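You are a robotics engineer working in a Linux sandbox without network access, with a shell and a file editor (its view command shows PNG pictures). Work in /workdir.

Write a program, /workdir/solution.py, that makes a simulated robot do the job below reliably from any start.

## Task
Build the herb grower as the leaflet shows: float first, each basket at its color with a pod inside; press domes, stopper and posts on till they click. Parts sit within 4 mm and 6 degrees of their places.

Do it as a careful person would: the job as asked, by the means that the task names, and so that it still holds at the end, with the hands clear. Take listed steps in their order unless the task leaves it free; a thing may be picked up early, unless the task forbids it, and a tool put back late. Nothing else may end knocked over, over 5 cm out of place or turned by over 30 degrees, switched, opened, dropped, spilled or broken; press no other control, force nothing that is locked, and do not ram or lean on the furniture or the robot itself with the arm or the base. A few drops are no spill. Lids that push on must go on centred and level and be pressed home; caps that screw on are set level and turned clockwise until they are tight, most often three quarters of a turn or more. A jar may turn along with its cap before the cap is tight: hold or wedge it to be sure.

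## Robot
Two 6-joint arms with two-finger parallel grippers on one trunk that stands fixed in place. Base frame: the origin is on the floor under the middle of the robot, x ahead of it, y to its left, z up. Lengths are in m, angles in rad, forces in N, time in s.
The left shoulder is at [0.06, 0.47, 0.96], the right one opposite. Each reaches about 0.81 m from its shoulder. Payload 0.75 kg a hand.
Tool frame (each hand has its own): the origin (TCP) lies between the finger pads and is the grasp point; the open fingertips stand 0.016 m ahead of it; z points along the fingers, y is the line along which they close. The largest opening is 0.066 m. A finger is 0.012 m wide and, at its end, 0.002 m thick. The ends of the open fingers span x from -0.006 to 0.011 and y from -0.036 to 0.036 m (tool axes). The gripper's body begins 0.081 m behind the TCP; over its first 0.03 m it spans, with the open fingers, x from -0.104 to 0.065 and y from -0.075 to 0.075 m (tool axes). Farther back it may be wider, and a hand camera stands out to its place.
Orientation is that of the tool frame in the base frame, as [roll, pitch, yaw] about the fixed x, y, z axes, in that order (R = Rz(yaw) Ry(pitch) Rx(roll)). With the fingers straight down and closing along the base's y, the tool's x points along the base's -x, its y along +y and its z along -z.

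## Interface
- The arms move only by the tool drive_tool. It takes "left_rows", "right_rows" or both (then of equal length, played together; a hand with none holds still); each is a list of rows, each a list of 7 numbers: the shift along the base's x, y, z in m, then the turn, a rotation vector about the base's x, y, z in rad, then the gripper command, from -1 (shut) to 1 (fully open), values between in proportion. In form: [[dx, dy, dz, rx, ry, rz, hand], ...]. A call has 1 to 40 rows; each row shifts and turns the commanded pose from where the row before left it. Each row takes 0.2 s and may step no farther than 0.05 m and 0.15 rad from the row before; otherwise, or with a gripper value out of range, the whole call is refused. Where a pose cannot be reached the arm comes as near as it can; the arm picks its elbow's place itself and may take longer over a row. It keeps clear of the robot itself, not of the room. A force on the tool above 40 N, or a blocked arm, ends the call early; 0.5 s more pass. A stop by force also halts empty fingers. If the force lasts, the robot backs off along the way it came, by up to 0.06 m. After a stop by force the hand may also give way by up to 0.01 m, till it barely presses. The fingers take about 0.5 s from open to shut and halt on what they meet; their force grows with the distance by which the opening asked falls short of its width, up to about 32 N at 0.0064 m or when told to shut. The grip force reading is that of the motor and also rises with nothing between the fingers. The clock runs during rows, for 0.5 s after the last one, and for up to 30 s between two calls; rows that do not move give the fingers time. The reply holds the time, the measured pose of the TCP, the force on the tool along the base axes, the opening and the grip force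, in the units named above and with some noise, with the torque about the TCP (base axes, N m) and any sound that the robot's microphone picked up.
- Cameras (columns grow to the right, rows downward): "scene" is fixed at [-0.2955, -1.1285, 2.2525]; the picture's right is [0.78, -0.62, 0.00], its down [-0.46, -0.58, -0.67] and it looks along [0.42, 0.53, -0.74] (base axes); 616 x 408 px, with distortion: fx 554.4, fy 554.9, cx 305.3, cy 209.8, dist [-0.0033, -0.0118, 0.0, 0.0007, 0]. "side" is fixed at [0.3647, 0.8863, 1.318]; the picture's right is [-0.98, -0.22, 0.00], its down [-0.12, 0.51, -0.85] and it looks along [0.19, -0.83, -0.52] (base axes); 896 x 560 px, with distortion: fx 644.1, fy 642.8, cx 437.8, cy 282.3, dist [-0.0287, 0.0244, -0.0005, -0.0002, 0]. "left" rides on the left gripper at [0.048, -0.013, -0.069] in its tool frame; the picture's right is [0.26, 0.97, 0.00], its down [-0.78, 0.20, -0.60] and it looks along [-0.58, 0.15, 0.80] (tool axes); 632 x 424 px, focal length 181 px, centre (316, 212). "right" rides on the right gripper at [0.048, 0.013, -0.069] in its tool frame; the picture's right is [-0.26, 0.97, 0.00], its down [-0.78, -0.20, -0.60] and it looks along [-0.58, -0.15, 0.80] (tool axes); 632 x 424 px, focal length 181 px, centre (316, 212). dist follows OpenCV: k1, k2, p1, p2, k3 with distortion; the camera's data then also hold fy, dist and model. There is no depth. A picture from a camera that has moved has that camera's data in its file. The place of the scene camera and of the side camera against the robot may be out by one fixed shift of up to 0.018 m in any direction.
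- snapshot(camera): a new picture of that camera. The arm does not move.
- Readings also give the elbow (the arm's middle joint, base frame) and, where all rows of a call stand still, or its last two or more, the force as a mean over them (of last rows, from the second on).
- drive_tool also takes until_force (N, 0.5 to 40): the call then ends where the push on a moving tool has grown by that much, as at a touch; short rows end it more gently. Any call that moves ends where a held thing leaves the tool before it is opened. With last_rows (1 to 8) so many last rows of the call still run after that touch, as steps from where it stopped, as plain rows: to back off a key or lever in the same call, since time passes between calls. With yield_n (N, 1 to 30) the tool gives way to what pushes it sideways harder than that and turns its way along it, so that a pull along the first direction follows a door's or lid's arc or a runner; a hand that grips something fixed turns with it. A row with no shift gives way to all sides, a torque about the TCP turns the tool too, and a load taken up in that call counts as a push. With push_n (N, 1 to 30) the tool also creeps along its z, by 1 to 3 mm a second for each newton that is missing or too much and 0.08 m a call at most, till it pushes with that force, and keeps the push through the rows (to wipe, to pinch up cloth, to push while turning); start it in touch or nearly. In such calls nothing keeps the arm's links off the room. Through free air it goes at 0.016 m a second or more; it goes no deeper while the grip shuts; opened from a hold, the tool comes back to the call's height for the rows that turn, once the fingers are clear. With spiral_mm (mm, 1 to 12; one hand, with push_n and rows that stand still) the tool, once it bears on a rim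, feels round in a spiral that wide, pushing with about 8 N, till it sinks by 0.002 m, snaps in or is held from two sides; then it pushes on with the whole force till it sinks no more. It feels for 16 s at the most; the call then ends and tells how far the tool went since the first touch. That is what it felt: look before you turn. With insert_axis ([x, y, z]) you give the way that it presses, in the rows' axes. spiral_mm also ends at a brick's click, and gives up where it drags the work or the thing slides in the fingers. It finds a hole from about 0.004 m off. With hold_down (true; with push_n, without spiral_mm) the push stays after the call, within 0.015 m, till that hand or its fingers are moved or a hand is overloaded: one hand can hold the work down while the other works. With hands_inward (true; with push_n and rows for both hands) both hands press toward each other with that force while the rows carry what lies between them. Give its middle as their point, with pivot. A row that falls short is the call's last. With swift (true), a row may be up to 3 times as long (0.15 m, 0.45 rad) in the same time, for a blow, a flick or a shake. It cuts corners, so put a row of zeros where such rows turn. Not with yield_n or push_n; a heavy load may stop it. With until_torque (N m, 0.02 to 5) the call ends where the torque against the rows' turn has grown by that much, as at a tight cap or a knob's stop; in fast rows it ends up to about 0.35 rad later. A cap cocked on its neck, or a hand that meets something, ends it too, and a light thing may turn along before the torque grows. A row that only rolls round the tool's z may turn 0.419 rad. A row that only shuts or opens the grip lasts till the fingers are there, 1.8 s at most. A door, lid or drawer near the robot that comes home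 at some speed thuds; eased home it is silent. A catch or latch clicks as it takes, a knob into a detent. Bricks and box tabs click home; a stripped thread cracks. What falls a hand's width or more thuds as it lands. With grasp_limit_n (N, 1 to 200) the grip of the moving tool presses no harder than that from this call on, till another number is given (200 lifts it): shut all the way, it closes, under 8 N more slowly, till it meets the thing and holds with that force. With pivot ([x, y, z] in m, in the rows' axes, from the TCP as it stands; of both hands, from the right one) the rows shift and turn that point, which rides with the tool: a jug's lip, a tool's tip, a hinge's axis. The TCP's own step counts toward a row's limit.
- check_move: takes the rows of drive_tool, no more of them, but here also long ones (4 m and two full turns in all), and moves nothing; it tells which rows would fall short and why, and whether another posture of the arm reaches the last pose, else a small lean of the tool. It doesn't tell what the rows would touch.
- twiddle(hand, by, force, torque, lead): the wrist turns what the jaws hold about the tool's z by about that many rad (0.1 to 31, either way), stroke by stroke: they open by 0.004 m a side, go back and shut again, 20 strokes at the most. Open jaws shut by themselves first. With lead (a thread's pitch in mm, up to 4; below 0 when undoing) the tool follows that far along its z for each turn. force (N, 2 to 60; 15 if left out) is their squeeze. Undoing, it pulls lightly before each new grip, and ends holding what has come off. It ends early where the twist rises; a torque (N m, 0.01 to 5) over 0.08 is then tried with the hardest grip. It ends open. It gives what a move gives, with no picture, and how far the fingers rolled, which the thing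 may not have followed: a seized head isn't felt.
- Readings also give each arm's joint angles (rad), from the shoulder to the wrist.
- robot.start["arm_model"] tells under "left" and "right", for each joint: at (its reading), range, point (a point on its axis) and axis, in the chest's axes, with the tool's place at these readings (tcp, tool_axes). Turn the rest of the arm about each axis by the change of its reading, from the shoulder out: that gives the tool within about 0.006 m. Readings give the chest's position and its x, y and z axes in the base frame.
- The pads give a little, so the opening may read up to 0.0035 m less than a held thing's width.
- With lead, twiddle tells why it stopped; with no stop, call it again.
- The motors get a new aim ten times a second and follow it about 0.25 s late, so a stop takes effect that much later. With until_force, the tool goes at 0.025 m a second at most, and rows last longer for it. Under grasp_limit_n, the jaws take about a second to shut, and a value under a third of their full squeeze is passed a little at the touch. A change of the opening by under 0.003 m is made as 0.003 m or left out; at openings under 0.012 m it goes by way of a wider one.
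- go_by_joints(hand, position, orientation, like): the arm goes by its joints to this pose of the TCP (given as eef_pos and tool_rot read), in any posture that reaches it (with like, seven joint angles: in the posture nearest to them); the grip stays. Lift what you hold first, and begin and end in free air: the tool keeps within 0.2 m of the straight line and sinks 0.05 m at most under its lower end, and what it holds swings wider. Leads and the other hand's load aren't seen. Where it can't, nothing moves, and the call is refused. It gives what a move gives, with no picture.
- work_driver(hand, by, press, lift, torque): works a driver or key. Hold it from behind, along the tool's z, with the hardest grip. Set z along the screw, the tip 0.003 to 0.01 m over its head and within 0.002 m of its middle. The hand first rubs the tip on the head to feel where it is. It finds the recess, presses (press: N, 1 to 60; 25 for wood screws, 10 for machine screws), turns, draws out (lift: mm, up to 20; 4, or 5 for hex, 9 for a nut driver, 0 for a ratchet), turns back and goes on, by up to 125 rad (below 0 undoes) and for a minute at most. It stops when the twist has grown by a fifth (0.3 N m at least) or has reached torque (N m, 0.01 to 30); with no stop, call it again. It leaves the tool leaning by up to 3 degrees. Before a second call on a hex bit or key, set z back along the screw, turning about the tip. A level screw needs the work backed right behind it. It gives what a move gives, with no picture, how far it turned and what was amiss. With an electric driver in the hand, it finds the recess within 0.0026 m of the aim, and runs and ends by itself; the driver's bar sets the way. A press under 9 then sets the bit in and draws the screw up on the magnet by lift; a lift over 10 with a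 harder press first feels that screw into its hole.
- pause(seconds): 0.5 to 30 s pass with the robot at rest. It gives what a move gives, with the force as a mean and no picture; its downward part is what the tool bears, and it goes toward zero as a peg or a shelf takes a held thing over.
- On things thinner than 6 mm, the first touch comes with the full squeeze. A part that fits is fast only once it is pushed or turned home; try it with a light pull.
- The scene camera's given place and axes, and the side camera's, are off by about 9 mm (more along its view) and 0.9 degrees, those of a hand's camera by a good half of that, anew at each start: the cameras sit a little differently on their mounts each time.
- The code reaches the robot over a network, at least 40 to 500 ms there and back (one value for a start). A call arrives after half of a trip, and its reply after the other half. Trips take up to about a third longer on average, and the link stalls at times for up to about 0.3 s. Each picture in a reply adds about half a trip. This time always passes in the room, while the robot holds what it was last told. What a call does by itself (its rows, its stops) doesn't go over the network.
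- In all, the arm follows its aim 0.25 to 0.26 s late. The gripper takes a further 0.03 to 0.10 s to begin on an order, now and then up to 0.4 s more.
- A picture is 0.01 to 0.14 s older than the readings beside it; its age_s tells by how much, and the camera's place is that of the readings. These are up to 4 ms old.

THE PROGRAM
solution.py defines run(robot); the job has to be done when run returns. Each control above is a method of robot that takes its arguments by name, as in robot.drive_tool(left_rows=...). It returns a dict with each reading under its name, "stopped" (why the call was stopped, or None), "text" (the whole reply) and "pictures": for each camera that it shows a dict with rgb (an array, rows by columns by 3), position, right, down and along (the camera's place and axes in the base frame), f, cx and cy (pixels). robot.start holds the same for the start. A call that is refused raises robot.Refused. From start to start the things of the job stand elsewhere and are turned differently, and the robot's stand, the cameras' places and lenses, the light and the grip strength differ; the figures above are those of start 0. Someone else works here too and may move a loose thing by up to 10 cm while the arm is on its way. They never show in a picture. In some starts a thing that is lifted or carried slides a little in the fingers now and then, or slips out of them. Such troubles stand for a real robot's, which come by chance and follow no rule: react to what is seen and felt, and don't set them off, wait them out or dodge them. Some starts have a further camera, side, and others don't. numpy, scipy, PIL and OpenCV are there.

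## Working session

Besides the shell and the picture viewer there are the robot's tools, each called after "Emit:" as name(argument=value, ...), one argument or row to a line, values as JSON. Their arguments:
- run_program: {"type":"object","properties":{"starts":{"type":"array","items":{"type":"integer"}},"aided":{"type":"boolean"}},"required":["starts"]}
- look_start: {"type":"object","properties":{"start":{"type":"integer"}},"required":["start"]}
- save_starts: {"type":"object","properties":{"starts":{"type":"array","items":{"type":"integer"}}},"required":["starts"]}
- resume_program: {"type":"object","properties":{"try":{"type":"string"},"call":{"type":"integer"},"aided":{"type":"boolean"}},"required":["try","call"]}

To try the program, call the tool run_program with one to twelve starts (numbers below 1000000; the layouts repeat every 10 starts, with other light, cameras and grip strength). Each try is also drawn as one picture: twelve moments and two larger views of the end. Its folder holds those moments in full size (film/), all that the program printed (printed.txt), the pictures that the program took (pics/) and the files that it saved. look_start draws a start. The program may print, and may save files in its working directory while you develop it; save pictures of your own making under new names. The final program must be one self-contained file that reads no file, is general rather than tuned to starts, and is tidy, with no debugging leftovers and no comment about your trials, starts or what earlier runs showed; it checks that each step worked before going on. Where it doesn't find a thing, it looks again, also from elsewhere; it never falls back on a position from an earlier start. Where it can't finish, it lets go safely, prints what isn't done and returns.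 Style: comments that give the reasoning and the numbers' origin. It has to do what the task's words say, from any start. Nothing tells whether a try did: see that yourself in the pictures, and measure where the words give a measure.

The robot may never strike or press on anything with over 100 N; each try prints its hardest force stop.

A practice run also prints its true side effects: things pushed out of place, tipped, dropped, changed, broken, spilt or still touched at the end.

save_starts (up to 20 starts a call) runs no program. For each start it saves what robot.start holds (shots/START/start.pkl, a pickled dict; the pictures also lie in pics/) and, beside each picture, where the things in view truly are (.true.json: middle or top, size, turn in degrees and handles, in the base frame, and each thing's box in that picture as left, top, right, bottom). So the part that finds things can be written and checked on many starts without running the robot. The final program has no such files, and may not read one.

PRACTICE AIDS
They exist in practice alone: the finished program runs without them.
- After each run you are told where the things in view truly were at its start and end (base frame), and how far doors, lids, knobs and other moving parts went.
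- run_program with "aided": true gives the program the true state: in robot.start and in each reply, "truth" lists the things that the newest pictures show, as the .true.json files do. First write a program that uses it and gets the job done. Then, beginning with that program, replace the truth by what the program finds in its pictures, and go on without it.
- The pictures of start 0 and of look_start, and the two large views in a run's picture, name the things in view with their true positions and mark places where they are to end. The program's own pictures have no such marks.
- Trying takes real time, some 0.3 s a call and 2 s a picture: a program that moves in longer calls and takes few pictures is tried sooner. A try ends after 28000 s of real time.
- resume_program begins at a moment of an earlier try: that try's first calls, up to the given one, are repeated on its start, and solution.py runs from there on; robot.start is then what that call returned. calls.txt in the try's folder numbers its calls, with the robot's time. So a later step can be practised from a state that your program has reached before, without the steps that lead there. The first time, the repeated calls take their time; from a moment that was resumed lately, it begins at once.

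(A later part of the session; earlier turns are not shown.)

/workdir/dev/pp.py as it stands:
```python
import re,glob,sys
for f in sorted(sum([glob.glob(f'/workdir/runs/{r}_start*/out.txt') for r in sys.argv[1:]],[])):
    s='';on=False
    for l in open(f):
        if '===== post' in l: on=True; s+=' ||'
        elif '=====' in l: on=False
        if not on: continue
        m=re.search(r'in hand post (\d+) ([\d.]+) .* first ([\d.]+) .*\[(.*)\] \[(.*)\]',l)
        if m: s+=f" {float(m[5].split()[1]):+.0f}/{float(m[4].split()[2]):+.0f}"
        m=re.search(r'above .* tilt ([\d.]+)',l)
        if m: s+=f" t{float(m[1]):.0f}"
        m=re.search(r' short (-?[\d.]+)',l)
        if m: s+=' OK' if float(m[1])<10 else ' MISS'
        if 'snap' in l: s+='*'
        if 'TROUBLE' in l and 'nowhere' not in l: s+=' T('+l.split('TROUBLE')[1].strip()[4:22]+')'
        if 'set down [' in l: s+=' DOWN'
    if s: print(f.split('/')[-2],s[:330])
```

```bash
cd /workdir && cat src/g_plan.py src/f_room.py
```

```text
# ---------------------------------------------------------------- planning

LIFT = 0.055                # a straight lift that frees any part from its rack, cup or socket
CARRY = 0.8                 # the cost of one more pick and place; a tilt of 40 degrees costs 1
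SEAT_COUNTS = 2.5           # a tilt weighs more at the seat, where a millimetre matters


def strain(arm, T):
    """How awkward tool poses are for the arm, the lift from them included; infinite out of reach.
    With the elbow bent by less than 1 rad, the hand's height begins to scatter from call to call."""
    near = norm(T[..., :3, 3] - HAND * T[..., :3, 2] - arm.shoulder) < norm(UPPER_ARM) + FOREARM
    slack, elbow, q = np.zeros(near.shape), np.zeros(near.shape), arm.ik(T[near])
    slack[near], elbow[near] = np.minimum(arm.slack(q), arm.slack(arm.ik(shifted(T[near], LIFT * UP)))), q[:, 2]
    tilt = np.arccos(np.clip(-T[..., 2, 2], -1, 1))
    return np.where(slack > 0, (tilt / (40 * DEG)) ** 2 + 4 * np.maximum(0.15 - slack, 0) + 0.7 * np.maximum(1 - elbow, 0), np.inf)


def tool_poses(shape, poses, grasps):
    """The tool's pose for each pose of a thing, each grasp, and each turn that leaves the thing the same."""
    turns = pose(R=turn(2, HEADINGS if shape.round else [0.0]))
    return np.asarray(poses)[:, None, None] @ (turns @ np.array([grasp.pose for grasp in grasps])[:, None])


class Move:
    """A pick or a placing: the arm, its grasp, the tool's pose, and the cost of the whole route."""

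    def __init__(self, arm, grasp, tool, cost, last):
        self.arm, self.grasp, self.tool, self.cost, self.last = arm, grasp, tool, cost, last


class Planner:
    """Neither arm reaches everything, and a grasp that suits a lying part does not suit its seat. So a
    part may be set down on the way and taken anew, also by the other arm."""

    def __init__(self, room, arms):
        self.room, self.arms, self.chance = room, arms, np.random.default_rng(0)

    @property
    def trays(self):
        return [thing for thing in self.room.things if thing.shape in (SMALL_TRAY, LARGE_TRAY)]

    def on_table(self, points, margin):
        """The table is sure to be under the trays and between them."""
        sides = ConvexHull(np.vstack([carry(tray.pose, tray.shape.skin)[:, :2] for tray in self.trays])).equations
        return (points[..., :2] @ sides[:, :2].T + sides[:, 2]).max(-1) < -margin

    def rests(self, thing):
        """Free, level places for a thing, standing and, unless it stands already, lying."""
        shape, room = thing.shape, self.room
        spots = grid((0.25, -0.6), (0.75, 0.6), room.table, 0.016).reshape(-1, 3)
        spots = spots[self.on_table(spots, 0.005)]
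        ways = [] if shape is POST else [(0, 0, 1)]             # a post would topple off its pin
        if lean_of(thing.pose) > 30 * DEG or shape is POST:
            ways += [(lean, yaw, 9) for lean, _ in shape.rests[1:2] if lean < 2 for yaw in HEADINGS[::3]]
        if not shape.round:
            ways = [(0, yaw, 9) for yaw in HEADINGS[::2]]
        poses = []
        for lean, yaw, every in ways:
            skin = carry(shape.resting(0 * UP, lean, yaw), shape.skin[::len(shape.skin) // 40 + 1])
            foot = spots[::every, None] + (skin + 8 * MM * unit(skin * [1, 1, 0])) * [1, 1, 0]
            on_tray = np.any([tray.distance(foot + 4 * MM * UP) < 0 for tray in self.trays], axis=0)
            level = spots[::every] + 8 * MM * UP * on_tray[:, :1]
            raised = level[:, None] + np.maximum(skin, [-1, -1, 12 * MM])
            free = (on_tray.all(1) | ~on_tray.any(1)) & (room.distance(raised, [thing]).min(1) > 10 * MM)
            poses += [shape.resting(spot, lean, yaw) for spot in level[free]]
        return poses

    def crowding(self, arm, T, opening, thing):
        """How near the open hand comes to other things at tool poses and on its way down to them.
        The fingertips are meant to end close above the support, so they need room only higher up."""
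        heights, wanted = np.array([2, 6, 20, LIFT / MM]) * MM, np.array([1, 8, 12, 12]) * MM
        clearance = self.room.clearance(arm, arm.ik(shifted(T[:, None], heights[:, None] * UP)), opening, [thing])
        return np.where(clearance.min(1) > -2.5 * MM, 1.5 * np.maximum(1 - clearance / wanted, 0).max(1), np.inf)

    def next_move(self, thing, goal):
        """The first move of the cheapest route to the goal, or with no goal to any rest: the pick, or
        if the thing is in a hand, the placing."""
        holder = next((arm for arm in self.arms if arm.held is thing), None)
        grasps = thing.shape.grasps + ([Grasp(inverse(holder.hold), 0, holder.took.grasp.opening)] if holder else [])
        poses = [thing.pose, thing.pose if goal is None else goal] + self.rests(thing)
        tools = tool_poses(thing.shape, poses, grasps)
        # Costs by place, arm, grasp and turn.
        costs = np.stack([strain(arm, tools) for arm in self.arms], 1) + np.array([grasp.cost for grasp in grasps])[:, None]
        costs[1] *= np.inf if goal is None else SEAT_COUNTS
        costs[0] += 0.4 * np.array([not thing.seen_by(arm) for arm in self.arms])[:, None, None]
        costs[np.isnan(costs)] = np.inf
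        checked = np.zeros(costs.shape[:3], bool)
        if holder:
            own = self.arms.index(holder), -1
            placing = costs[(slice(None), *own)].copy()
            costs[0], costs[:, :, -1], checked[0] = np.inf, np.inf, True
            costs[(slice(None), *own)], costs[(0, *own)] = placing, 0
            costs[(1, *own)] += np.inf if thing.askew else 0
        # Telling what the hand would touch is slow, so it is done only along the best route so far.
        while True:
            route, total = cheapest(costs.min(-1) + 0.15 * ~checked, goal is None)
            if not route:
                raise Trouble(f"no arm can take the {thing.name} to its place")
            todo = [step for step in route if not checked[step]]
            if not todo:
                n, a, k = step = route[1 if holder else 0]
                return Move(self.arms[a], grasps[k], tools[n, k, costs[step].argmin()], total, route[1][0] == 1)
            for n, a, k in todo:
                some = np.isfinite(costs[n, a, k])
                costs[n, a, k, some] += self.crowding(self.arms[a], tools[n, k, some], grasps[k].opening, thing)
                checked[n, a, k] = True

    def improvise(self, thing, arm):
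        """A pick for a round thing that no usual grasp gets at, by a random search that narrows down on
        the best. The fingers may stand askew to its axis, since they square it as they close."""
        outward = np.arctan2(*(thing.middle - arm.shoulder)[1::-1]) / DEG
        # A height on the axis, where that lies in the tool frame, heading, tilt, roll, and the opening.
        # The axis stays midway between the fingers, or the first to touch would roll the thing out of reach.
        low = np.array([5, -1, -1.5, 9, outward - 45, 0, -100, 20])
        high = np.array([thing.shape.height / MM - 4, 6, 1.5, 16, outward + 45, 65, 100, 66])
        x = self.chance.uniform(low, high, (20000, 8))
        for narrowing in 0.08 * 0.85 ** np.arange(14):
            x[:, 7] = np.round(x[:, 7] / 3) * 3
            R = tool_axes(x[:, 4] * DEG, x[:, 5] * DEG) @ turn(2, x[:, 6] * DEG)
            T = pose(carry(thing.pose, x[:, :1] * MM * UP) - (R @ x[:, 1:4, None])[..., 0] * MM, R)
            skew, awkward = np.abs(R[:, :, 1] @ thing.pose[:3, 2]), strain(arm, T)
            room = np.full(len(x), -np.inf)
            for opening in np.unique(x[:, 7]):
                some = np.isfinite(awkward) & (skew < 0.45) & (x[:, 7] == opening)
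                if some.any():
                    room[some] = np.min([self.room.clearance(arm, arm.ik(shifted(T[some], height * UP)), opening * MM)
                                         for height in (0.5 * MM, 20 * MM)], axis=0) / MM
            best = np.argsort(awkward + 3 * skew + 0.5 * x[:, 3] - np.minimum(room, 3.5))[:60]
            T, room, opening = T[best[0]], room[best[0]], x[best[0], 7] * MM
            x = np.vstack([x[best], np.repeat(x[best], 25, 0) + self.chance.normal(size=(1500, 8)) * (high - low) * narrowing])
            x = np.clip(x, low, high)
        say('improvise', thing.name, x[0].round(0), round(room, 1))  #dev
        return Move(arm, Grasp(inverse(thing.pose) @ T, None, opening), T, 10, False) if room > -2 else None

    def pick(self, thing, goal):
        try:
            return self.next_move(thing, goal)
        except Trouble:
            if not thing.shape.round:
                raise
        for arm in sorted(self.arms, key=lambda arm: norm(arm.shoulder - thing.middle)):
            move = self.improvise(thing, arm)
            if move:
                return move
        raise Trouble(f"no hand can get at the {thing.name}")

    def rolling(self, basket, arm):
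        """A lying basket's pose once it has rolled 60 degrees round its cone's tip toward an arm, and the
        poses of the float that pushes it near its foot: 5 mm above the table, and at first 8 mm away."""
        tip, along = place(basket.pose, CONE_TIP * MM * UP), unit(basket.pose[:3, 2] * [1, 1, 0])
        side = np.sign(np.cross(along, arm.shoulder - tip)[2])
        turns = pose(tip, turn(2, side * np.linspace(0, 68, 18) * DEG)) @ pose(-tip)
        beside = place(basket.pose, 15 * MM * UP) - side * 34 * MM * np.cross(UP, along)
        return turns[-3] @ basket.pose, pose(place(turns, [*beside[:2], self.room.table + 5 * MM]))

    def pushing(self, thing):
        """The handiest way to press on a thing."""
        pushes = thing.shape.pushes
        tools = tool_poses(thing.shape, [thing.pose], pushes)[0]
        costs = np.array([strain(arm, tools) + 1.5 * norm(arm.tcp - thing.middle) for arm in self.arms])
        for arm, own in zip(self.arms, costs):
            some = np.isfinite(own)
            if some.any():
                own[some] += (self.crowding(arm, tools[some], pushes[0].opening, thing)
                              + 0.03 * np.abs(arm.ik(tools[some]) - arm.q).max(-1))
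        a, k, n = np.unravel_index(costs.argmin(), costs.shape)
        if np.isinf(costs[a, k, n]):
            raise Trouble(f"no hand can press on the {thing.name}")
        return Move(self.arms[a], pushes[k], tools[k, n], costs[a, k, n], True)

    def better_place(self, trough, loads):
        """Where to drag the trough so that the long parts, which stay in one hand, reach it with little
        tilt (the small ones lie between these). Loads are such parts, each with its seat's pose in the
        trough's frame. None if the trough stands well."""
        steps = np.array([(x, y, 0, 0, 0, yaw) for yaw in np.arange(-60, 61, 15) * DEG
                          for x, y, _ in grid((-0.16, -0.16), (0.161, 0.161), 0, 0.02).reshape(-1, 3)])
        effort = 15 * norm(steps[:, :3]) + 1.5 * np.abs(steps[:, 5])
        steps, effort = steps[np.argsort(effort)], np.sort(effort)
        # It needs room all along its way; overhanging the trays' line by 5 cm it still stands safely.
        foot = trough.shape.skin[trough.shape.skin[:, 2] < 5 * MM][::2]
        keep = self.on_table(carry(nudged(trough.pose, steps), foot[::4]), -0.05).all(1)
        for share in (1, 0.75, 0.5, 0.25):
            way = carry(nudged(trough.pose, share * steps[keep]), foot)
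            keep[keep] = self.room.distance(way, self.room.work, table=False).min(1) > 0.012 * share
        keep[0] = True
        places, worst = nudged(trough.pose, steps[keep]), 0
        for thing, seat in loads:
            grasps = [grasp for grasp in thing.shape.grasps if grasp.pose[2, 2] < -0.45]
            tools = tool_poses(thing.shape, [thing.pose, *places @ seat], grasps)
            costs = [strain(arm, tools).min(-1) + [grasp.cost for grasp in grasps] for arm in self.arms]
            worst = np.maximum(worst, np.min([(cost[0] + SEAT_COUNTS * cost[1:]).min(-1) for cost in costs], axis=0))
        best = np.argmin(worst + effort[keep])
        say('pull? worst', worst[0], worst[best], steps[keep][best] * [1000, 1000, 0, 0, 0, 1 / DEG])  #dev
        return places[best] if worst[0] > 3 and best > 0 else None

    def wall_pinch(self, trough, goal):
        """Where to take the trough to drag it to a goal. Pulled at r and moving by v it turns by
        (r x v) / k^2, where k is about 85 mm, the mean reach of its foot; that should be the turn wanted."""
        tools = tool_poses(TROUGH, [trough.pose, goal], TROUGH.grasps)[:, :, 0]
        step, k = gap(trough.pose, goal), 0.085
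        astray = np.cross(tools[0, :, :3, 3] - trough.middle, step[:3])[:, 2] - k ** 2 * step[5]
        costs = np.array([strain(arm, tools).sum(0) for arm in self.arms]) + 30 * np.abs(astray) / np.hypot(norm(step[:3]), k * step[5])
        for arm, own in zip(self.arms, costs):
            own[np.abs(np.diff(arm.ik(tools), axis=0)).max((0, 2)) > 2] = np.inf        # the wrist would have to unwind
            some = np.isfinite(own)
            if some.any():
                own[some] += self.crowding(arm, tools[0, some], TROUGH.grasps[0].opening, trough)
        a, g = np.unravel_index(costs.argmin(), costs.shape)
        if np.isinf(costs[a, g]):
            raise Trouble("no hand reaches the trough")
        say('pinch', self.arms[a].name, costs[a, g], astray[g] / k ** 2 / DEG, TROUGH.grasps[g].pose[:3, 3] * 1000)  #dev
        return Move(self.arms[a], TROUGH.grasps[g], tools[0, g], costs[a, g], False)


def cheapest(costs, anywhere):
    """The cheapest route from place 0 to place 1 (or anywhere else) with up to five picks, as the
    (place, arm, grasp) of each pick and placing, and its cost."""
    flat = costs.reshape(len(costs), -1)
    left = np.where((np.arange(len(flat)) == 1) | anywhere, 0, np.inf)
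    for _ in range(5):
        left[0] = np.inf
        after = flat + left[:, None]
        before = flat + after.min(0) + CARRY
        left = np.minimum(left, before.min(1))
    route, n = [], 0
    while np.isfinite(left[0]) and left[n] > 0:
        hold = before[n].argmin()
        route += [(m, *np.unravel_index(hold, costs.shape[1:])) for m in (n, after[:, hold].argmin())]
        n = route[-1][0]
    return route, left[0]


# ---------------------------------------------------------------- moving among things

TABLE = 0.74                # the worktop's nominal height; it is measured again after the survey
HEADINGS = np.arange(-180, 180, 15) * DEG


def hand_spheres(opening, side):
    """The hand as spheres in the tool frame (rows of x, y, z and radius), from its outline in pictures."""
    rows = []
    for z in (15, 12, 8, 3, -3, -10, -19, -30, -44, -61):
        radius = np.interp(z, (-72, -40, 16), (12, 9.5, 1))
        back, front = np.interp(z, (-40, 16), (-23, -1.5)), np.interp(z, (-40, 16), (28, 6.5))
        rows += [(x, y * (opening / MM / 2 + radius), z, radius)
                 for x in np.linspace(back + radius, front - radius, 3) for y in (1, -1)]
    rows += [(x, y * (opening / MM / 2 + 24), z, 13) for x in (-4, 12) for y in (1, -1) for z in (-49, -66)]
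    rows += [(x, y, -85, 14) for x in (-10, 13) for y in range(-63, 64, 21)]            # the fingers' rail
    rows += [(52, -13 * side, -80, 18), (35, -13 * side, -100, 20)]                     # camera
    rows += [(x, y, -115, 24) for x in (-102, -80, -50) for y in (-8, 8)]               # bracket
    rows += [(-15, 0, z, 32) for z in (-120, -150, -180, -205)]                         # motor and wrist
    return np.array(rows) * MM


class Room:
    """What stands on the table, and the ways round it."""

    def __init__(self):
        self.table = TABLE
        self.things = []
        self.work = []          # the trough and what is mounted on it

    def move_work(self, before, after):
        for thing in self.work:
            thing.pose = after @ inverse(before) @ thing.pose

    def distance(self, points, without=(), table=True):
        """Distances from points to the nearest thing, good up to 5 cm."""
        flat = points.reshape(-1, 3)
        distance = flat[:, 2] - self.table if table else np.ones(len(flat))
        for thing in self.things:
            if thing not in without:
                near = norm(flat - thing.middle) < thing.shape.radius + 0.05
                if near.any():
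                    distance[near] = np.minimum(distance[near], thing.distance(flat[near], 0.05))
        return distance.reshape(points.shape[:-1])

    def clearance(self, arm, q, opening, without=(), loaded=False, table=True):
        """The least distance of the arm, and if loaded of what it holds, from all else."""
        T, joints, _ = arm.links(q)
        spheres = hand_spheres(opening, arm.side)
        if loaded and arm.held:
            spheres = np.vstack([spheres, np.c_[carry(arm.hold, arm.held.shape.skin), 0 * arm.held.shape.skin[:, 0]]])
        share = np.linspace(0, 1, 6)[:, None]
        forearm = joints[..., 2:3, :] * share + joints[..., 3:4, :] * (1 - share)
        points = np.concatenate([carry(T, spheres[:, :3]), forearm], -2)
        return (self.distance(points, [*without, arm.held], table) - np.r_[spheres[:, 3], [0.035] * 6]).min(-1)

    def way(self, arm, goal, opening):
        """Paths from where the arm is to joint angles: the shortest that keeps 15 mm from everything.
        Where it must, the hand rises, and draws in toward the shoulder to be able to."""
        def raised(q, height, inward):
            T = arm.fk(q)
            home = unit((arm.shoulder - T[:3, 3]) * [1, 1, 0])
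            options = arm.ik(shifted(T, max(0, height - T[2, 3]) * UP + home * (inward + np.arange(0, 0.2, 0.01))[:, None]))
            return options[np.argmax(arm.slack(options) > 0)]

        ends = self.clearance(arm, np.array([arm.q, goal]), opening, loaded=True)
        best, best_score = None, -np.inf
        for inward, height in itertools.product((0, 0.06, 0.14), self.table + np.arange(0, 0.38, 0.04)):
            up, down = raised(arm.q, height, inward), raised(goal, height, inward)
            paths = [arm.line(arm.fk(up)), arm.swing(down, up), arm.line(arm.fk(goal), arm.fk(down))]
            q = np.vstack(paths)
            if arm.slack(q).min() < min(0, arm.slack(arm.q)) - 0.03 or np.abs(np.diff(q, axis=0)).max() > 0.2:
                continue
            # Near its ends a way need not be freer than they are.
            tcp = arm.fk(q)[:, :3, 3]
            wanted = np.minimum(15 * MM, (ends - 1.5 * MM + 0.2 * norm(tcp[:, None] - tcp[[0, -1]])).min(1))
            spare = min(0, (self.clearance(arm, q, opening, loaded=True) - wanted).min())
            score = 100 * spare - norm(np.diff(tcp, axis=0)).sum()
            if score > best_score:
                best, best_score, best_spare = [path for path in paths if len(path) > 1] or paths[-1:], score, spare
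            if spare == 0:
                break
        if best is None or best_spare < -6 * MM:
            raise Trouble(f"there is no free way for the {arm.name} arm")
        return best

    def travel(self, arm, target):
        # Empty fingers take the opening last asked for as they set out.
        paths = self.way(arm, arm.ik(target), arm.opening if arm.held else (arm.grip + 1) / 2 * FULL_OPENING)
        stop = arm.follow(*paths, pace=0.03 if arm.held else 0.045)
        if stop:
            raise Trouble(f"the {arm.name} arm was stopped on its way ({stop})")

    def lookouts(self, arm, point, distance):
        """Tool poses that show a point in the clear top of the picture from about a distance."""
        heading, tilt, far = (a.ravel() for a in np.meshgrid(HEADINGS, np.arange(-15, 50, 15) * DEG, distance * np.array([1, 1.3])))
        R = tool_axes(heading, tilt)
        sight = R @ arm.stated_mount[:3, :3] @ unit(np.array([0, -0.62, 1]))
        T = pose(point - far[:, None] * sight - R @ arm.stated_mount[:3, 3], R)
        keep = arm.slack(arm.ik(T)) > 0.03
        keep[keep] = self.clearance(arm, arm.ik(T[keep]), arm.opening, loaded=True) > 0.025
        return T[keep], sight[keep], far[keep]

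    def in_sight(self, arm, T, thing):
        """The points of a thing's edges that a picture from a tool pose would show."""
        others = [other.at(T @ arm.hold) if other is arm.held else other for other in self.things]
        return arm.imagine(T).edges(thing, others)[0]

    def look_at(self, arm, thing, distance, earlier=()):
        """A picture that shows much of a thing, from a side that the earlier pictures did not show."""
        T, sight, far = self.lookouts(arm, thing.middle, distance)
        if not len(T):
            raise Trouble(f"the {arm.name} hand cannot look at the {thing.name}")
        score = -0.12 * np.abs(arm.ik(T) - arm.q).max(-1) - 3 * far - 0.3 * norm(sight[:, :2])
        if earlier:
            score += np.min([norm(sight - unit(thing.middle - view.eye)) + 0.15 * norm(T[:, :3, 0] - view.tool[:3, 0])
                             for view in earlier], axis=0)
        best = np.argsort(-score)[:30 if thing.shape.round else 90]
        shown = np.array([len(self.in_sight(arm, T[k], thing)) for k in best])
        self.travel(arm, T[best[np.argmax(score[best] + (1 if thing.shape.round else 3) * shown / (shown.max() + 1))]])
        return arm.look()
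```

```bash
cd /workdir && cat src/c_shape.py | sed -n 1,202p; ls dev | head -100; cat dev/q8.py
```

```text
# ---------------------------------------------------------------- shapes (given in mm)

def rounded(length, width, corner, x=0, y=0):
    """Outline of a rectangle with round corners."""
    angle = (np.linspace(0, 90, 7) + 90 * np.arange(4)[:, None]) * DEG
    middles = np.array([[1, 1], [-1, 1], [-1, -1], [1, -1]]) * (np.array([length, width]) / 2 - corner) + [x, y]
    return (middles[:, None] + corner * np.stack([np.cos(angle), np.sin(angle)], -1)).reshape(-1, 2)


def circle(diameter, x=0, y=0):
    return rounded(diameter, diameter, diameter / 2, x, y)


def ring(outer, inner, foot, top):
    """Profile of a tube, from its diameters and heights."""
    return [(inner / 2, foot), (outer / 2, foot), (outer / 2, top), (inner / 2, top)]


def along_outline(outline, count=None):
    """Evenly spaced points on a closed outline, and its direction at each."""
    closed = np.vstack([outline, outline[:1]]).astype(float)
    length = np.r_[0, np.cumsum(norm(np.diff(closed, axis=0)) + 1e-9)]
    count = count or int(length[-1] / np.clip(length[-1] / 36, 2, 8))
    marks = (np.arange(count) + 0.5) * length[-1] / count
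    side = np.searchsorted(length, marks) - 1
    return np.transpose([np.interp(marks, length, c) for c in closed.T]), unit(np.diff(closed, axis=0))[side]


def lines_at(outline, height):
    """An outline as sharp edges: rows of a point (m) and the edge's direction there."""
    points, directions = along_outline(outline)
    return np.c_[points * MM, np.full(len(points), height * MM), directions, np.zeros(len(points))]


class Section:
    """Signed distances (m, below 0 inside) to a plane figure: an outline with holes."""

    def __init__(self, outlines):
        corners = np.vstack(outlines)
        self.cell = 0.25 if np.ptp(corners, axis=0).min() < 60 else 0.5
        self.low = corners.min(0) - 20
        self.size = ((corners.max(0) + 20 - self.low) / self.cell).astype(int)
        inside = np.zeros(self.size[::-1], np.uint8)
        cv2.fillPoly(inside, [np.int32(np.round((o - self.low) / self.cell)) for o in outlines], 1)
        self.table = self.cell * (cv2.distanceTransform(1 - inside, cv2.DIST_L2, 5) + 0.5 * inside
                                  - cv2.distanceTransform(inside, cv2.DIST_L2, 5))

    def __call__(self, u, v):
        u, v = (u / MM - self.low[0]) / self.cell + 0.5, (v / MM - self.low[1]) / self.cell + 0.5
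        i, j = np.clip(u, 0, self.size[0] - 1), np.clip(v, 0, self.size[1] - 1)
        beyond = np.hypot(u - i, v - j)
        return MM * (self.table[j.astype(int), i.astype(int)] + 0.7 * self.cell * beyond)


class Turned:
    """A profile of (radius, height), listed outward and up, turned about an upright axis."""

    def __init__(self, profile, x=0, y=0):
        profile = np.array(profile, float)
        self.axis = np.array([x, y, 0]) * MM
        self.section = Section([np.where(profile[:, :1] == 0, profile - [15, 0], profile)])
        sides = unit(np.roll(profile, -1, 0) - profile)
        sharp = ((sides * np.roll(sides, 1, 0)).sum(1) < 0.85) & (profile[:, 0] > 0)
        self.lines = np.vstack([lines_at(circle(2 * r, x, y), z) for r, z in profile[sharp]])
        points, directions = along_outline(profile, 60)
        self.walls = np.c_[points * MM, directions][(directions[:, 1] > 0.2) & (points[:, 0] > 0)]
        self.box = np.array([[-1, -1, 0], [1, 1, 0]]) * profile[:, 0].max() + [x, y, 0]
        self.box[:, 2] = profile[:, 1].min(), profile[:, 1].max()

    def distance(self, p):
        return self.section(np.hypot(p[..., 0] - self.axis[0], p[..., 1] - self.axis[1]), p[..., 2])

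    def limbs(self, eye):
        """Where sight lines from the eye graze the round wall."""
        r, z, outward, upward = self.walls.T
        x, y, height = eye - self.axis
        cosine = (r + outward / upward * (height - z)) / max(np.hypot(x, y), 1e-6)
        rows = []
        for side in (1, -1):
            angle = np.arctan2(y, x) + side * np.arccos(np.clip(cosine, -1, 1))
            c, s = np.cos(angle), np.sin(angle)
            points = np.c_[r * c, r * s, z] + self.axis
            rows.append(np.c_[points, unit(np.cross(np.c_[upward * c, upward * s, -outward], points - eye))])
        return np.vstack(rows)[np.tile(np.abs(cosine) < 1, 2)]


class Slab:
    """An outline with holes, raised between two heights."""

    def __init__(self, foot, top, *outlines):
        self.foot, self.top, self.section = foot * MM, top * MM, Section(outlines)
        self.lines = np.vstack([lines_at(outline, top) for outline in outlines] + [lines_at(outlines[0], foot)])
        self.box = np.array([[*outlines[0].min(0), foot], [*outlines[0].max(0), top]])

    def distance(self, p):
        flat, high = self.section(p[..., 0], p[..., 1]), np.maximum(p[..., 2] - self.top, self.foot - p[..., 2])
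        return np.hypot(np.maximum(flat, 0), np.maximum(high, 0)) + np.minimum(np.maximum(flat, high), 0)

    def limbs(self, eye):
        return np.zeros((0, 6))


# A fingertip, from its outline in pictures (mm): its middle in the tool frame, and half its width.
TIP, TIP_REACH = np.array([2.4, 0, 16]), 3.4


class Grasp:
    """The tool's pose in a thing's frame, the thing's width there, how far the fingers open beforehand,
    and how much the planner shuns it."""

    def __init__(self, T, width, opening, cost=0.0):
        self.pose, self.width, self.opening, self.cost = T, width, opening, cost


def pinch(point, heading, tilt, depth, width, play=11, cost=0.0):
    """A grasp whose fingertips go by a depth beyond a point of the thing."""
    R = tool_axes(heading * DEG, tilt * DEG)
    return Grasp(pose((point - R @ (TIP - depth * UP)) * MM, R), width * MM, (width + play) * MM, cost)


def round_grasps(low, width, *girths, back=60):
    """Grasps at all angles to a round thing's axis. From its top end the corners of the fingertips
    come down to the height low, tilted back by no more than back; at the edge of the reach they may also stop short.
    From its side or foot they take it at one of the girths, each a height and a diameter."""
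    grasps = []
    for tilt, short in [(tilt, 0) for tilt in range(-back, 61, 10)] + [(35, 0), (45, 0), (45, 6), (50, 6), (55, 6)]:
        across, along = abs(np.sin(tilt * DEG)), np.cos(tilt * DEG)
        height = low + (6 * along + TIP_REACH) * across
        grasps.append(pinch([0, 0, height], 0, tilt, 6 * across - short, width, cost=short / 8))
    return grasps + [pinch([0, 0, height], 0, side * tilt, 5, diameter, cost=0.2)
                     for height, diameter in girths for tilt in range(75, 151, 15) for side in (1, -1)]


def pushes_on(height, width=0):
    """Ways to press on a round thing at a height: the lower corner of the fingertips bears on its axis,
    or, with the fingers shut on a pin of that width, on the shoulder beside the pin."""
    return [Grasp(pose((height * UP - R @ (TIP + [np.clip(tilt / 3, -TIP_REACH, TIP_REACH), 0, 0])) * MM, R), width * MM, 3 * width * MM)
            for tilt in range(-40, 41, 5) for R in [tool_axes(0, tilt * DEG)]]


class Shape:
    """A part's solids and the lines printed on it. Its origin is the middle of its foot. rests lists
    the ways it may be found: by how many degrees it leans, and how high its support usually is."""

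    def __init__(self, *solids, marks=(), hidden=(), clear=False, weight=0.1, rests=((0, 0),), grasps=(), pushes=(), squeeze=32):
        self.solids, self.clear, self.weight = solids + tuple(hidden), clear, weight
        self.grasps, self.pushes, self.squeeze = list(grasps), list(pushes), squeeze
        self.shown, self.rests = solids, [(lean * DEG, height * MM) for lean, height in rests]
        self.round = len(solids) == 1 and isinstance(solids[0], Turned)
        self.lines = np.vstack([solid.lines for solid in solids] + list(marks))
        corners = np.vstack([solid.box for solid in self.solids]) * MM
        self.box = np.array([corners.min(0), corners.max(0)])
        self.middle, self.height = self.box.mean(0), self.box[1, 2]
        self.radius = norm(self.box[1] - self.middle)
        # Points all over it, some 8 mm apart, to tell what it would touch.
        points = np.vstack([self.lines[:, :3]] + [solid.limbs(np.array([*eye, 0]))[:, :3]
                                                   for solid in solids for eye in ((1, 0), (0, 1))])
        self.skin = points[np.unique(np.round(points / (8 * MM)), axis=0, return_index=True)[1]]

    def distance(self, points):
        return np.min([solid.distance(points) for solid in self.solids], axis=0)

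    def edges(self, eye):
        return np.vstack([self.lines] + [solid.limbs(eye) for solid in self.shown])

    def resting(self, spot, lean=0.0, yaw=0.0):
        """Its pose with its middle over a spot of a level surface, leaning toward the yaw."""
        R = turn(2, yaw) @ turn(1, lean)
        lowest = (self.lines[:, :3] @ turn(1, lean)[2]).min() if lean else 0
        return pose(spot - R @ self.middle * [1, 1, 0] - lowest * UP, R)


class Thing:
    def __init__(self, name, shape, paints=(), T=None):
        self.name, self.shape, self.paints, self.pose = name, shape, paints, T
        self.views = []         # close pictures of it where it is now
        self.clicked, self.presses = False, 0
        self.askew = False      # it may sit otherwise than believed, so it has to be set down and taken anew
        self.rested = False     # it has been set down on a level place
        self.doubts = 0         # how often a close look found it less clearly than usual

    def seen_by(self, arm):
        """The two arms disagree by a few millimetres, so each measures for itself what it handles."""
        return len(self.views) > 1 and self.views[0].arm is arm

    def at(self, T):
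        return Thing(self.name, self.shape, self.paints, T)

    @property
    def middle(self):
        return place(self.pose, self.shape.middle)

    def distance(self, points, beyond=0.02):
        """Signed distances of points from the thing; for those farther off, just a bound."""
        local = (points - self.pose[:3, 3]) @ self.pose[:3, :3]
        distance = np.maximum(self.shape.box[0] - local, local - self.shape.box[1]).max(-1)
        near = distance < beyond
        if near.any():
            distance[near] = self.shape.distance(local[near])
        return distance
ab.py
c1.py
c2.py
cal.pkl
cal1.py
cal2.py
cal3.py
cal4.py
cl.py
core.py
d1.py
d2.py
dim2.py
dim3.py
dims.json
dims.py
dims2.py
dims3.py
dims_out.json
dims_poses.pkl
dk.py
dm.py
dm2.py
dm3.py
e1.py
e2.py
e3.py
e4.py
ed.py
f1.py
fake.py
fake2.py
hue2.py
ih.py
kin2.py
leaf.py
lg.py
lg2.py
lg3.py
lg4.py
m1.py
m2.py
map.py
mkset.py
mkset2.py
nv.py
o1.py
o2.py
o3.py
o4.py
o5.py
o6.py
o7.py
p1.py
p2.py
p3.py
p4.py
p5.py
p6.py
p7.py
p8.py
per.py
ph.py
ph2.py
posts.pkl
pp.py
ps.py
q1.py
q2.py
q3.py
q4.py
q5.py
q6.py
q7.py
q8.py
r1.py
r2.py
r3.py
r4.py
r5.py
rb.py
rect.py
s1.py
s57.py
s60.py
servo2.py
servo3.py
slip.py
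src_008
src_009
src_010
src_011b
src_012
src_015
sv.py
t1.py
t32.py
t33.py
t34.py
t35.py
from q5 import *
from scipy.optimize import minimize
X=pickle.load(open('/tmp/X.pkl','rb'))
def design(x): return np.c_[x[:,:15],np.minimum(abs(x[:,15]),6),np.clip(abs(x[:,16])-2,0,6)]
data=[]
for i,e in enumerate(D):
    ok=[k for k,r in enumerate(e['res']) if r]
    if not ok: continue
    k=ok[0]
    for j in ([0,1,-1] if k==1 else [k]):
        err=np.array([norm(place(inverse(e['holds'][k]),h[6][:3,3])[:2]) for h in O[i][j]])*1000
        data.append((i,j,design(X[i][j]),err))
def loss(w,use):
    L=0
    for i,j,x,err in data:
        s=x[:,use]@w; p=np.exp(s-s.max()); L-=np.log((p*(np.exp(-(err/2.2)**2)+1e-3)).sum()/p.sum())
    return L+.003*(w**2).sum()
for use in ([0,1,2,3,4,5,15,16],[0,1,2,6,7,8,9,10,15,16],list(range(17)),[1,2,8,9,11,15,16],[1,2,8,9,15,16],[1,2,8,9,11,14,15,16]):
    r=minimize(loss,np.zeros(len(use)),args=(use,)); bad=[(i,j,round(err[(x[:,use]@r.x).argmax()],1)) for i,j,x,err in data if err[(x[:,use]@r.x).argmax()]>2.5]
    print(round(r.fun,1),dict(zip(use,r.x.round(1).tolist())),len(data),[(i,j,float(b)) for i,j,b in bad])
```

```bash
cd /workdir/dev && for f in q3 q4 q5 q6 q7; do echo "#### $f"; cat $f.py; done; cat ed.py; cat ../src/dev_log.py; cat nv.py
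```

```text
#### q3
from nv import *
def mkview(d,fingers=False):
    v=View.__new__(View); v.rgb,v.f,v.centre,v.camera,v.clear=d['rgb'],d['f'],d['centre'],d['camera'],d['clear']; v.eye=v.camera[:3,3]; v.tool=np.eye(4); v.real=d['tool']
    return v if fingers else v.without_fingers()
D=pickle.load(open('/workdir/dev/posts.pkl','rb'))
def crop(v,T,k=2,raw=False):
    t=mk('post',T); im=draw(v,[] if raw else [t],k=k); return im[60*k:424*k,230*k:420*k]
if __name__=='__main__':
    tl=[np.degrees(np.arccos(-e['hold0'][2,2])) for e in D]; print(np.round(tl)); o=np.argsort(tl)[2::6]
    tiles([crop(mkview(D[i]['views'][1]),D[i]['holds'][1]) for i in o],5,640,[f"{i} {D[i]['run'][-3:]} {tl[i]:.0f} {D[i]['res'][1]}" for i in o])
#### q4
from q3 import *
def ends(thing,view):
    points, planes = view.edges(thing, [])
    across = np.abs(planes @ thing.pose[:3, 2]) > 0.15
    low=(points-thing.middle)@thing.pose[:3,2]<0
    h=(points-thing.pose[:3,3])@thing.pose[:3,2]
    off, sure, scale = view.steps_near(points, planes, 1)
    good=sure**2*np.exp(-(off/(.8+.2*MM*scale))**2)
    a=low&(h<.0185); b=across&~low; c=low&(h>=.0185)&(h<.05)
    return [good[m].sum()/(m.sum()+2) for m in (a,b,c)]
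def hyps(views,hold0,slides=(0,-4,4,8,12,16,20),swings=range(-15,16,3)):
    out=[]; R=np.eye(3); down=-hold0[:3,2]
    for slide in slides:
      for swing in swings:
        t=mk('post',shifted(pose(PADS,turn(1,swing*DEG))@pose(-PADS)@hold0,slide*MM*down))
        S=np.zeros((6,7)); S[:3,:3]=R*[1*MM,.5*MM,1*MM]; S[3:,3:6]=R*np.array([1,2,1])*DEG
        S[:3,3:6],S[:3,6]=np.cross(S[3:,3:6].T,t.pose[:3,3]-PADS).T,down*2.5*MM
        e=fit(t,views,S,[],shake=.15*MM,reaches=(3,2,1.5,1,1))
        out.append((e,*np.mean([ends(t,v) for v in views],0),gap(hold0,t.pose)[4]/DEG,(place(t.pose@inverse(hold0),PADS)-PADS)@down/MM,t.pose))
    return out
if __name__=='__main__':
    k=int(sys.argv[1]); O={}
    for i,e in list(enumerate(D))[k::2]:
        V=[mkview(v) for v in e['views']]
        O[i]=[hyps([v],e['hold0']) for v in V]+[hyps(V[:2],e['hold0'])]
    pickle.dump(O,open(f'/tmp/h{k}.pkl','wb'))
#### q5
from q3 import *
O={**pickle.load(open('/tmp/h0.pkl','rb')),**pickle.load(open('/tmp/h1.pkl','rb'))}
def best(H,w=(.5,1,.7,.3),p=(.015,.004)): return max(H,key=lambda h:np.dot(w,h[:4])-p[0]*min(abs(h[4]),6)-p[1]*abs(h[5]))
def px(v,T): return v.project(T[:3,3])[0]
if __name__=='__main__':
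  for i,e in enumerate(D):
    s=f"{i} {e['run'][-3:]} t{np.degrees(np.arcsin(e['hold0'][0,2])):.0f} "
    for k,H in enumerate(O[i]):
        b=best(H); s+=f"| {b[4]:+.1f}/{b[5]:+.0f} ({b[1]*10:.0f}{b[2]*10:.0f})"
        if k<len(e['holds']) and e['res'][k] is not None: s+=f" {'OK' if e['res'][k] else 'MISS'} d{(e['holds'][k][0,3]-b[6][0,3])*1000:+.1f}"
    print(s)
#### q6
from q5 import *
from q4 import ends
import q3
idx=[23,24,25,26,27,28,29,31,32,33,34,37,39,41,44,45,47,48,50,53,55,56,58,12]
items=[(mkview(D[i]['views'][k]),best(O[i][k])[6]) for i in idx for k in (0,1)]
def shape(p):
    R,c1,r,L,c2,r0,c0,c3,sh=p
    prof=[(0,0),(r0-c0,0),(r0,c0),(r0,18),(R-c3,18),(R,18+c3),(R,sh-c1),(R-c1,sh),(r,sh),(r,sh+L-c2),(r-c2,sh+L),(0,sh+L)]
    prof=[q for k,q in enumerate(prof) if k==0 or q!=prof[k-1]]
    return Shape(Turned(prof))
def score(p):
    s=shape(p); out=[]
    for v,T in items:
        t=Thing('post',s,[],T); S=np.zeros((6,7)); S[:3,:3]=np.diag([1,.5,1])*MM; S[3:,3:6]=np.diag([1,1,1])*DEG
        S[:3,3:6],S[:3,6]=np.cross(S[3:,3:6].T,T[:3,3]-PADS).T,T[:3,2]*2.5*MM
        e=fit(t,[v],S,[],shake=.15*MM,reaches=(2,1.5,1,1)); out.append([e,*ends(t,v)])
    return np.mean(out,0)
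W=np.array([1,.7,1,.3])
p=np.array([7.4,0,4.2,16.5,1.7,4.3,0,0,158.]); b=score(p); print((b*100))
steps=[.25,1,.2,.8,.6,.3,1,1,1]
for it in range(2):
  for k,st in enumerate(steps):
    for sg in (1,-1):
        imp=False
        while True:
            q=p.copy(); q[k]+=sg*st*(1 if it==0 else .5)
            if q[k]<0: break
            s=score(q)
            if s@W>b@W+.002: p,b,imp=q,s,True
            else: break
        if imp: break
  print(p.round(2).tolist(),b*100,flush=True)
#### q7
from q5 import *
def feats(T,view):
    thing=mk('post',T); points, planes = view.edges(thing, [])
    across = np.abs(planes @ T[:3, 2]) > 0.15; h=(points-T[:3,3])@T[:3,2]/MM
    off, sure, scale = view.steps_near(points, planes, 1)
    near=np.exp(-(off/(.8+.2*MM*scale))**2); F=[]
    for good in (sure**2*near,sure**8*near):
        F+=[good[m].sum()/(m.sum()+2) for m in (h<18.5,(h>18.5)&(h<50),across&(abs(h-158)<1),h>171,(h>159)&(h<171))]
    # brightness along the side that faces the camera
    e=place(inverse(T),view.eye); a=np.arctan2(e[1],e[0])+np.linspace(-.9,.9,5); u=np.c_[np.cos(a),np.sin(a),0*a]
    def lum(r,hs): return np.log(view.at(view.rgb,view.project(carry(T,(r*u[:,None]+np.array(hs)[:,None]*UP).reshape(-1,3)*MM))[0]).mean(-1)+15)
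    pin=lum(4.2,[160,161.5,163,166,169,171]); body=lum(7.4,[150,153,155,156.5])
    return F+[pin.mean(),pin.std(),body.mean(),lum(6.9,[158]).mean()]
if __name__=='__main__':
    X={}
    for i,e in enumerate(D):
        V=[mkview(v) for v in e['views']]
        X[i]=[np.array([[h[0],*feats(h[6],v),h[4],h[5]] for h in H]) for v,H in zip(V,O[i])]
        X[i].append(np.array([[h[0],*np.mean([feats(h[6],v) for v in V[:2]],0),h[4],h[5]] for h in O[i][-1]]))
    pickle.dump(X,open('/tmp/X.pkl','wb'))
def sub(f,a,b,n=1):
    f='/workdir/src/'+f+'.py'; s=open(f).read(); assert a in s,(f,a); open(f,'w').write(s.replace(a,b,n))
def between(f,a,b,new):
    f='/workdir/src/'+f+'.py'; s=open(f).read(); i=s.index(a); j=s.index(b,i+1) if b else len(s); open(f,'w').write(s[:i]+new+s[j:])


import pickle as _pickle, time as _time
np.set_printoptions(precision=1,suppress=True,linewidth=220)
_D={}
def say(*a):
    if 'out' not in _D: _D['out']=open('out.txt','w')
    print(f"{_D.get('t',0):.0f}",*[round(float(x),2) if isinstance(x,(float,np.floating)) else x for x in a],file=_D['out'],flush=True)
def note(tag,view,things,room):
    if 'notes' not in _D: _D['notes']=open('notes.pkl','wb')
    say(f'  [{_D["pics"]}]',tag)
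    _pickle.dump(dict(tag=tag,pic=_D['pics'],t=_D['t'],errors=view.arm.errors,paints=view.arm.paints,read=view.read,things=[(t.name,t.pose) for t in things],room=[(t.name,t.pose) for t in room.things],table=room.table),_D['notes']); _D['notes'].flush()
class Log:
    def __init__(s,robot):
        s.r=robot; s.start=robot.start; s.Refused=robot.Refused; s.f=open('log.pkl','wb'); s.n=0; s.put('start',{},robot.start); _D['pics']=-1
    def put(s,name,kw,r):
        r=dict(r); r['pictures']={c:{k:v for k,v in p.items() if k!='rgb'} for c,p in r.get('pictures',{}).items()}; r['wall']=_time.time(); r['cpu']=_time.process_time()
        _pickle.dump((name,kw,r),s.f); s.f.flush(); _D['t']=r.get('time_s',_D.get('t',0))
        if name=='snapshot': _D['pics']+=1
        extra=[l for l in r.get('text','').split('\n') if name not in('start','snapshot') and l and not l.startswith(('time_s','left_','right_','chest','left joints allow','right joints allow','stops so far'))]
        if extra: say('   !',s.n,' | '.join(extra)[:300])
    def __getattr__(s,name):
        def f(**kw):
            r=getattr(s.r,name)(**kw); s.n+=1; s.put(name,kw,r); return r
        return f
# note viewer / replay: N=Run('008_start39'); N.view(k) = View of picture k; N.show([note numbers])
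import sys,os,pickle,time
sys.path.insert(0,'/workdir/dev'); sys.path.insert(0,'/workdir')
import util; from util import sheet
from core import load,FakeRobot
exec(load('a_head','b_arm','c_shape','c_parts','c_view','d_calib','e_fit','e_find','f_room','g_plan','h_eyes','i_hands'))
np.set_printoptions(precision=1,suppress=True,linewidth=200)
def say(*a): print(*[round(float(x),2) if isinstance(x,(float,np.floating)) else x for x in a])
def note(*a): pass
SHP={'trough':TROUGH,'deck':DECK,'lamp bar':LAMP,'float':FLOAT,'stopper':STOPPER,'pod':POD,'dome':DOME,'post':POST,'small tray':SMALL_TRAY,'large tray':LARGE_TRAY,'leaflet':LEAFLET}
PT={'trough':['white'],'deck':['bamboo'],'lamp bar':['white'],'float':['cork','orange'],'stopper':['blue'],'pod':['peat'],'dome':['clear'],'post':[],'small tray':['grey','clear'],'large tray':['grey','clear','bamboo'],'leaflet':['white']}
TN={'stoneware trough':'trough','level float':'float','planting deck':'deck','peat pod':'pod','humidity dome':'dome'}
def mk(n,T): return Thing(n,SHP.get(n,BASKET),PT.get(n,[n.split()[0]]),T)
def draw(v,things,others=(),k=3,box=None):
    im=cv2.resize(v.rgb,None,fx=k,fy=k,interpolation=cv2.INTER_CUBIC); im=(255*(im/255.)**.8).astype(np.uint8)
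    cs,_=cv2.findContours(cv2.resize(v.clear,None,fx=k,fy=k,interpolation=0),cv2.RETR_LIST,1); cv2.drawContours(im,cs,-1,(255,0,255),1)
    for t in things:
        p,n=v.edges(t,[*things,*others])
        if len(p)==0: continue
        uv=v.project(p)[0]; off,sure,sc=v.steps_near(p,n,1)
        for a,o,s in zip(uv,off,sure): cv2.circle(im,tuple(np.int32((a+.5)*k*8-4)),10,(0,255,0) if abs(o)<1 and s>.5 else (255,255,0) if s>.5 else (0,200,255),-1,cv2.LINE_AA,3)
    if box is not None:
        t=things[0] if box is True or isinstance(box,(int,float)) else box; m=8 if box is True or not isinstance(box,(int,float)) else box
        uv=v.project(carry(t.pose,t.shape.skin))[0]; lo=np.clip(uv.min(0)-m,0,[600,400]).astype(int)*k; hi=np.clip(uv.max(0)+m,20,[632,424]).astype(int)*k; im=im[lo[1]:hi[1],lo[0]:hi[0]]
    return im
def tiles(ims,n,size=320,labels=None,name='/workdir/v/a.png'):
    sheet([cv2.resize(i,None,fx=size/max(i.shape[:2]),fy=size/max(i.shape[:2]),interpolation=cv2.INTER_AREA) if i.size else np.zeros((9,9,3),np.uint8) for i in ims],n,labels=labels,name=name)
class Run:
    def __init__(s,d):
        s.d=d if '/' in d else '/workdir/runs/'+d; s.L=util.calls(s.d); s.P=util.pics(s.d,load=False); s.R=FakeRobot(s.L[0][2]); s.arms={h:Arm(s.R,h) for h in('left','right')}; s.N=[]; s.V={}
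        if os.path.exists(s.d+'/notes.pkl'):
            f=open(s.d+'/notes.pkl','rb')
            while True:
                try: s.N.append(pickle.load(f))
                except Exception: break
        for h,a in s.arms.items(): a.camera_shifts=[]
        for n in s.N:
            c=[k for k in range(max(0,n['pic']-25),min(n['pic']+1,len(s.P)))]
            n['k']=min(c,key=lambda k:np.abs(np.delete(s.P[k]['read'][s.P[k]['cam']+'_joint angles'],2)-n['read']).max()-1e-4*k); a=s.arms[s.P[n['k']]['cam']]; a.errors=n['errors']; a.paints=n['paints'] if 'paints' in n else np.float32(np.array(list(PAINTS.values()))+np.r_[n['white'],0,0,0])
    def view(s,k):
        if k not in s.V:
            p=dict(s.P[k]); p['rgb']=cv2.imread(p['file'])[...,::-1].copy(); a=s.arms[p['cam']]; a.take_reading(p['read']); s.R.snapshot=lambda camera:{'pictures':{camera:p},'text':''}
            s.V[k]=v=a.look(); v.k=k; v.t=p['read']['time_s']
        return s.V[k]
    def find(s,tag='',name='',t0=0,t1=1e9): return [n for n in s.N if tag in n['tag'] and t0<=n['t']<=t1 and (not name or any(name in x for x,_ in n['things'][:1]))]
    def scene(s,n):
        v=s.view(n['k']); T=[mk(*x) for x in n['things']]; O=[mk(*x) for x in n['room'] if not any(x[0]==y[0] and norm(x[1][:3,3]-y[1][:3,3])<.004 for y in n['things'])]; return v,T,O
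    def pic(s,n,box=None):
        v,T,O=s.scene(n); return draw(v,T,O,box=box)
    def truth(s,k,name):
        return [t for t in s.P[k]['truth'] or [] if name.split()[0] in t['name']]
def show(items,n=4,size=380,box=None):
    tiles([r.pic(x,box) for r,x in items],n,size,[f"{r.d[-2:]} t{x['t']:.0f} k{x['k']} {x['tag']}" for r,x in items])
def tname(n): return {'trough':'stoneware trough','float':'level float','deck':'planting deck','pod':'peat pod','dome':'humidity dome'}.get(n,n.replace(' basket',' seed basket'))
def nearest_truth(L,t):
    c=[x for x in L or [] if x['name']==tname(t.name)]
    return min(c,key=lambda x:norm(t.middle-x['centre'])) if c else None
def tcentre(t): return t.middle-(.003+.001)*t.pose[:3,2]*(t.shape is DECK)-.001*t.pose[:3,2]*(t.shape in(TROUGH,LAMP))*0
def gauge(r,arm):
    """rigid map from my frame to the true one, from all close looks of this arm"""
    A=[];B=[]
    for n in r.N:
        if n['tag'] in('inspect','hover','set down','stock') and (r.P[n['k']]['cam']==arm or n['tag']=='stock'):
            for x in (n['things'] if n['tag']!='stock' else n['room']):
                t=mk(*x); tr=nearest_truth(r.P[n['k']]['truth'] if n['tag']!='stock' else r.L[0][2]['truth'],t)
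                if tr and tr['tilt']<3 and norm(t.middle-tr['centre'])<.02 and (n['tag']!='stock' or (t.middle[1]>-.05)==(arm=='left')): A.append(tcentre(t)); B.append(tr['centre'])
    A,B=np.array(A),np.array(B); m=A.mean(0); J=np.concatenate([np.tile(np.eye(3),(len(A),1,1)),np.cross(np.eye(3)[None],(A-m)[:,None]).transpose(0,2,1)],2).reshape(-1,6)
    x=np.linalg.solve(J.T@J+np.diag([0,0,0,.05,.05,.003]),J.T@(B-A).ravel()); return nudged(pose(m),x)@pose(-m),np.std((B-A).ravel()-J@x)
def recal(r):
    import pickle; E=pickle.load(open('/workdir/dev/cal.pkl','rb'))[r.d.split('/')[-1]]
    for a,e in zip(r.arms.values(),E): a.errors=e
    r.V={}
```

```bash
cd /workdir && python dev/pp.py 015 | cut -c1-200 | head -120
```

```text
015_start114  || -0/+0 -0/+0 t30* OK || +1/-0 -0/+1 t10* OK
015_start124  || +0/-2 -0/+0 t30* OK || +0/-2 -0/-0 t10* OK
015_start134  || -0/-0 -0/-0 t29* OK || +0/+1 -0/-0 t10* OK
015_start86  || +3/-1 -0/-2 t8 OK* || -0/-1 -0/+2 t1 OK T(fingers did not cl) T(post does not clic) T(fingers did not cl) T(fingers did not cl)*
015_start87  || +3/+7 -2/-4 t0 OK* || -0/-0 +0/+0 t30 OK*
015_start88  || -0/+1 -0/-0 t35* OK || +1/-0 -0/-0 t0* OK
015_start89  || +0/-0 +0/-2 t1* OK || +6/+0 -7/-1 t19* OK
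015_start90  || -5/+2 +5/+1 t0* OK || +6/+0 -8/-0 t18 MISS +6/-0 t24 MISS -10/+5 T(e is no free way f) +14/-6 DOWN T(rm can take the po)
015_start91  || +0/+0 +0/-0 t1 OK* || +2/+1 -2/-0 t30* OK
015_start92  || +0/-1 -0/-1 t10* OK || -3/-2 +0/+0 DOWN T(rm can take the po) T(post is not where ) T(post is not where ) T(fingers did not cl) T(fingers did not cl) T(post is not where )
015_start93  || -6/-1 +3/+1 t7* OK || -0/-0 +0/+2 t0 OK*
015_start95  || +2/+1 -0/-1 t8* OK || +1/-0 -1/+3 t10* OK
```

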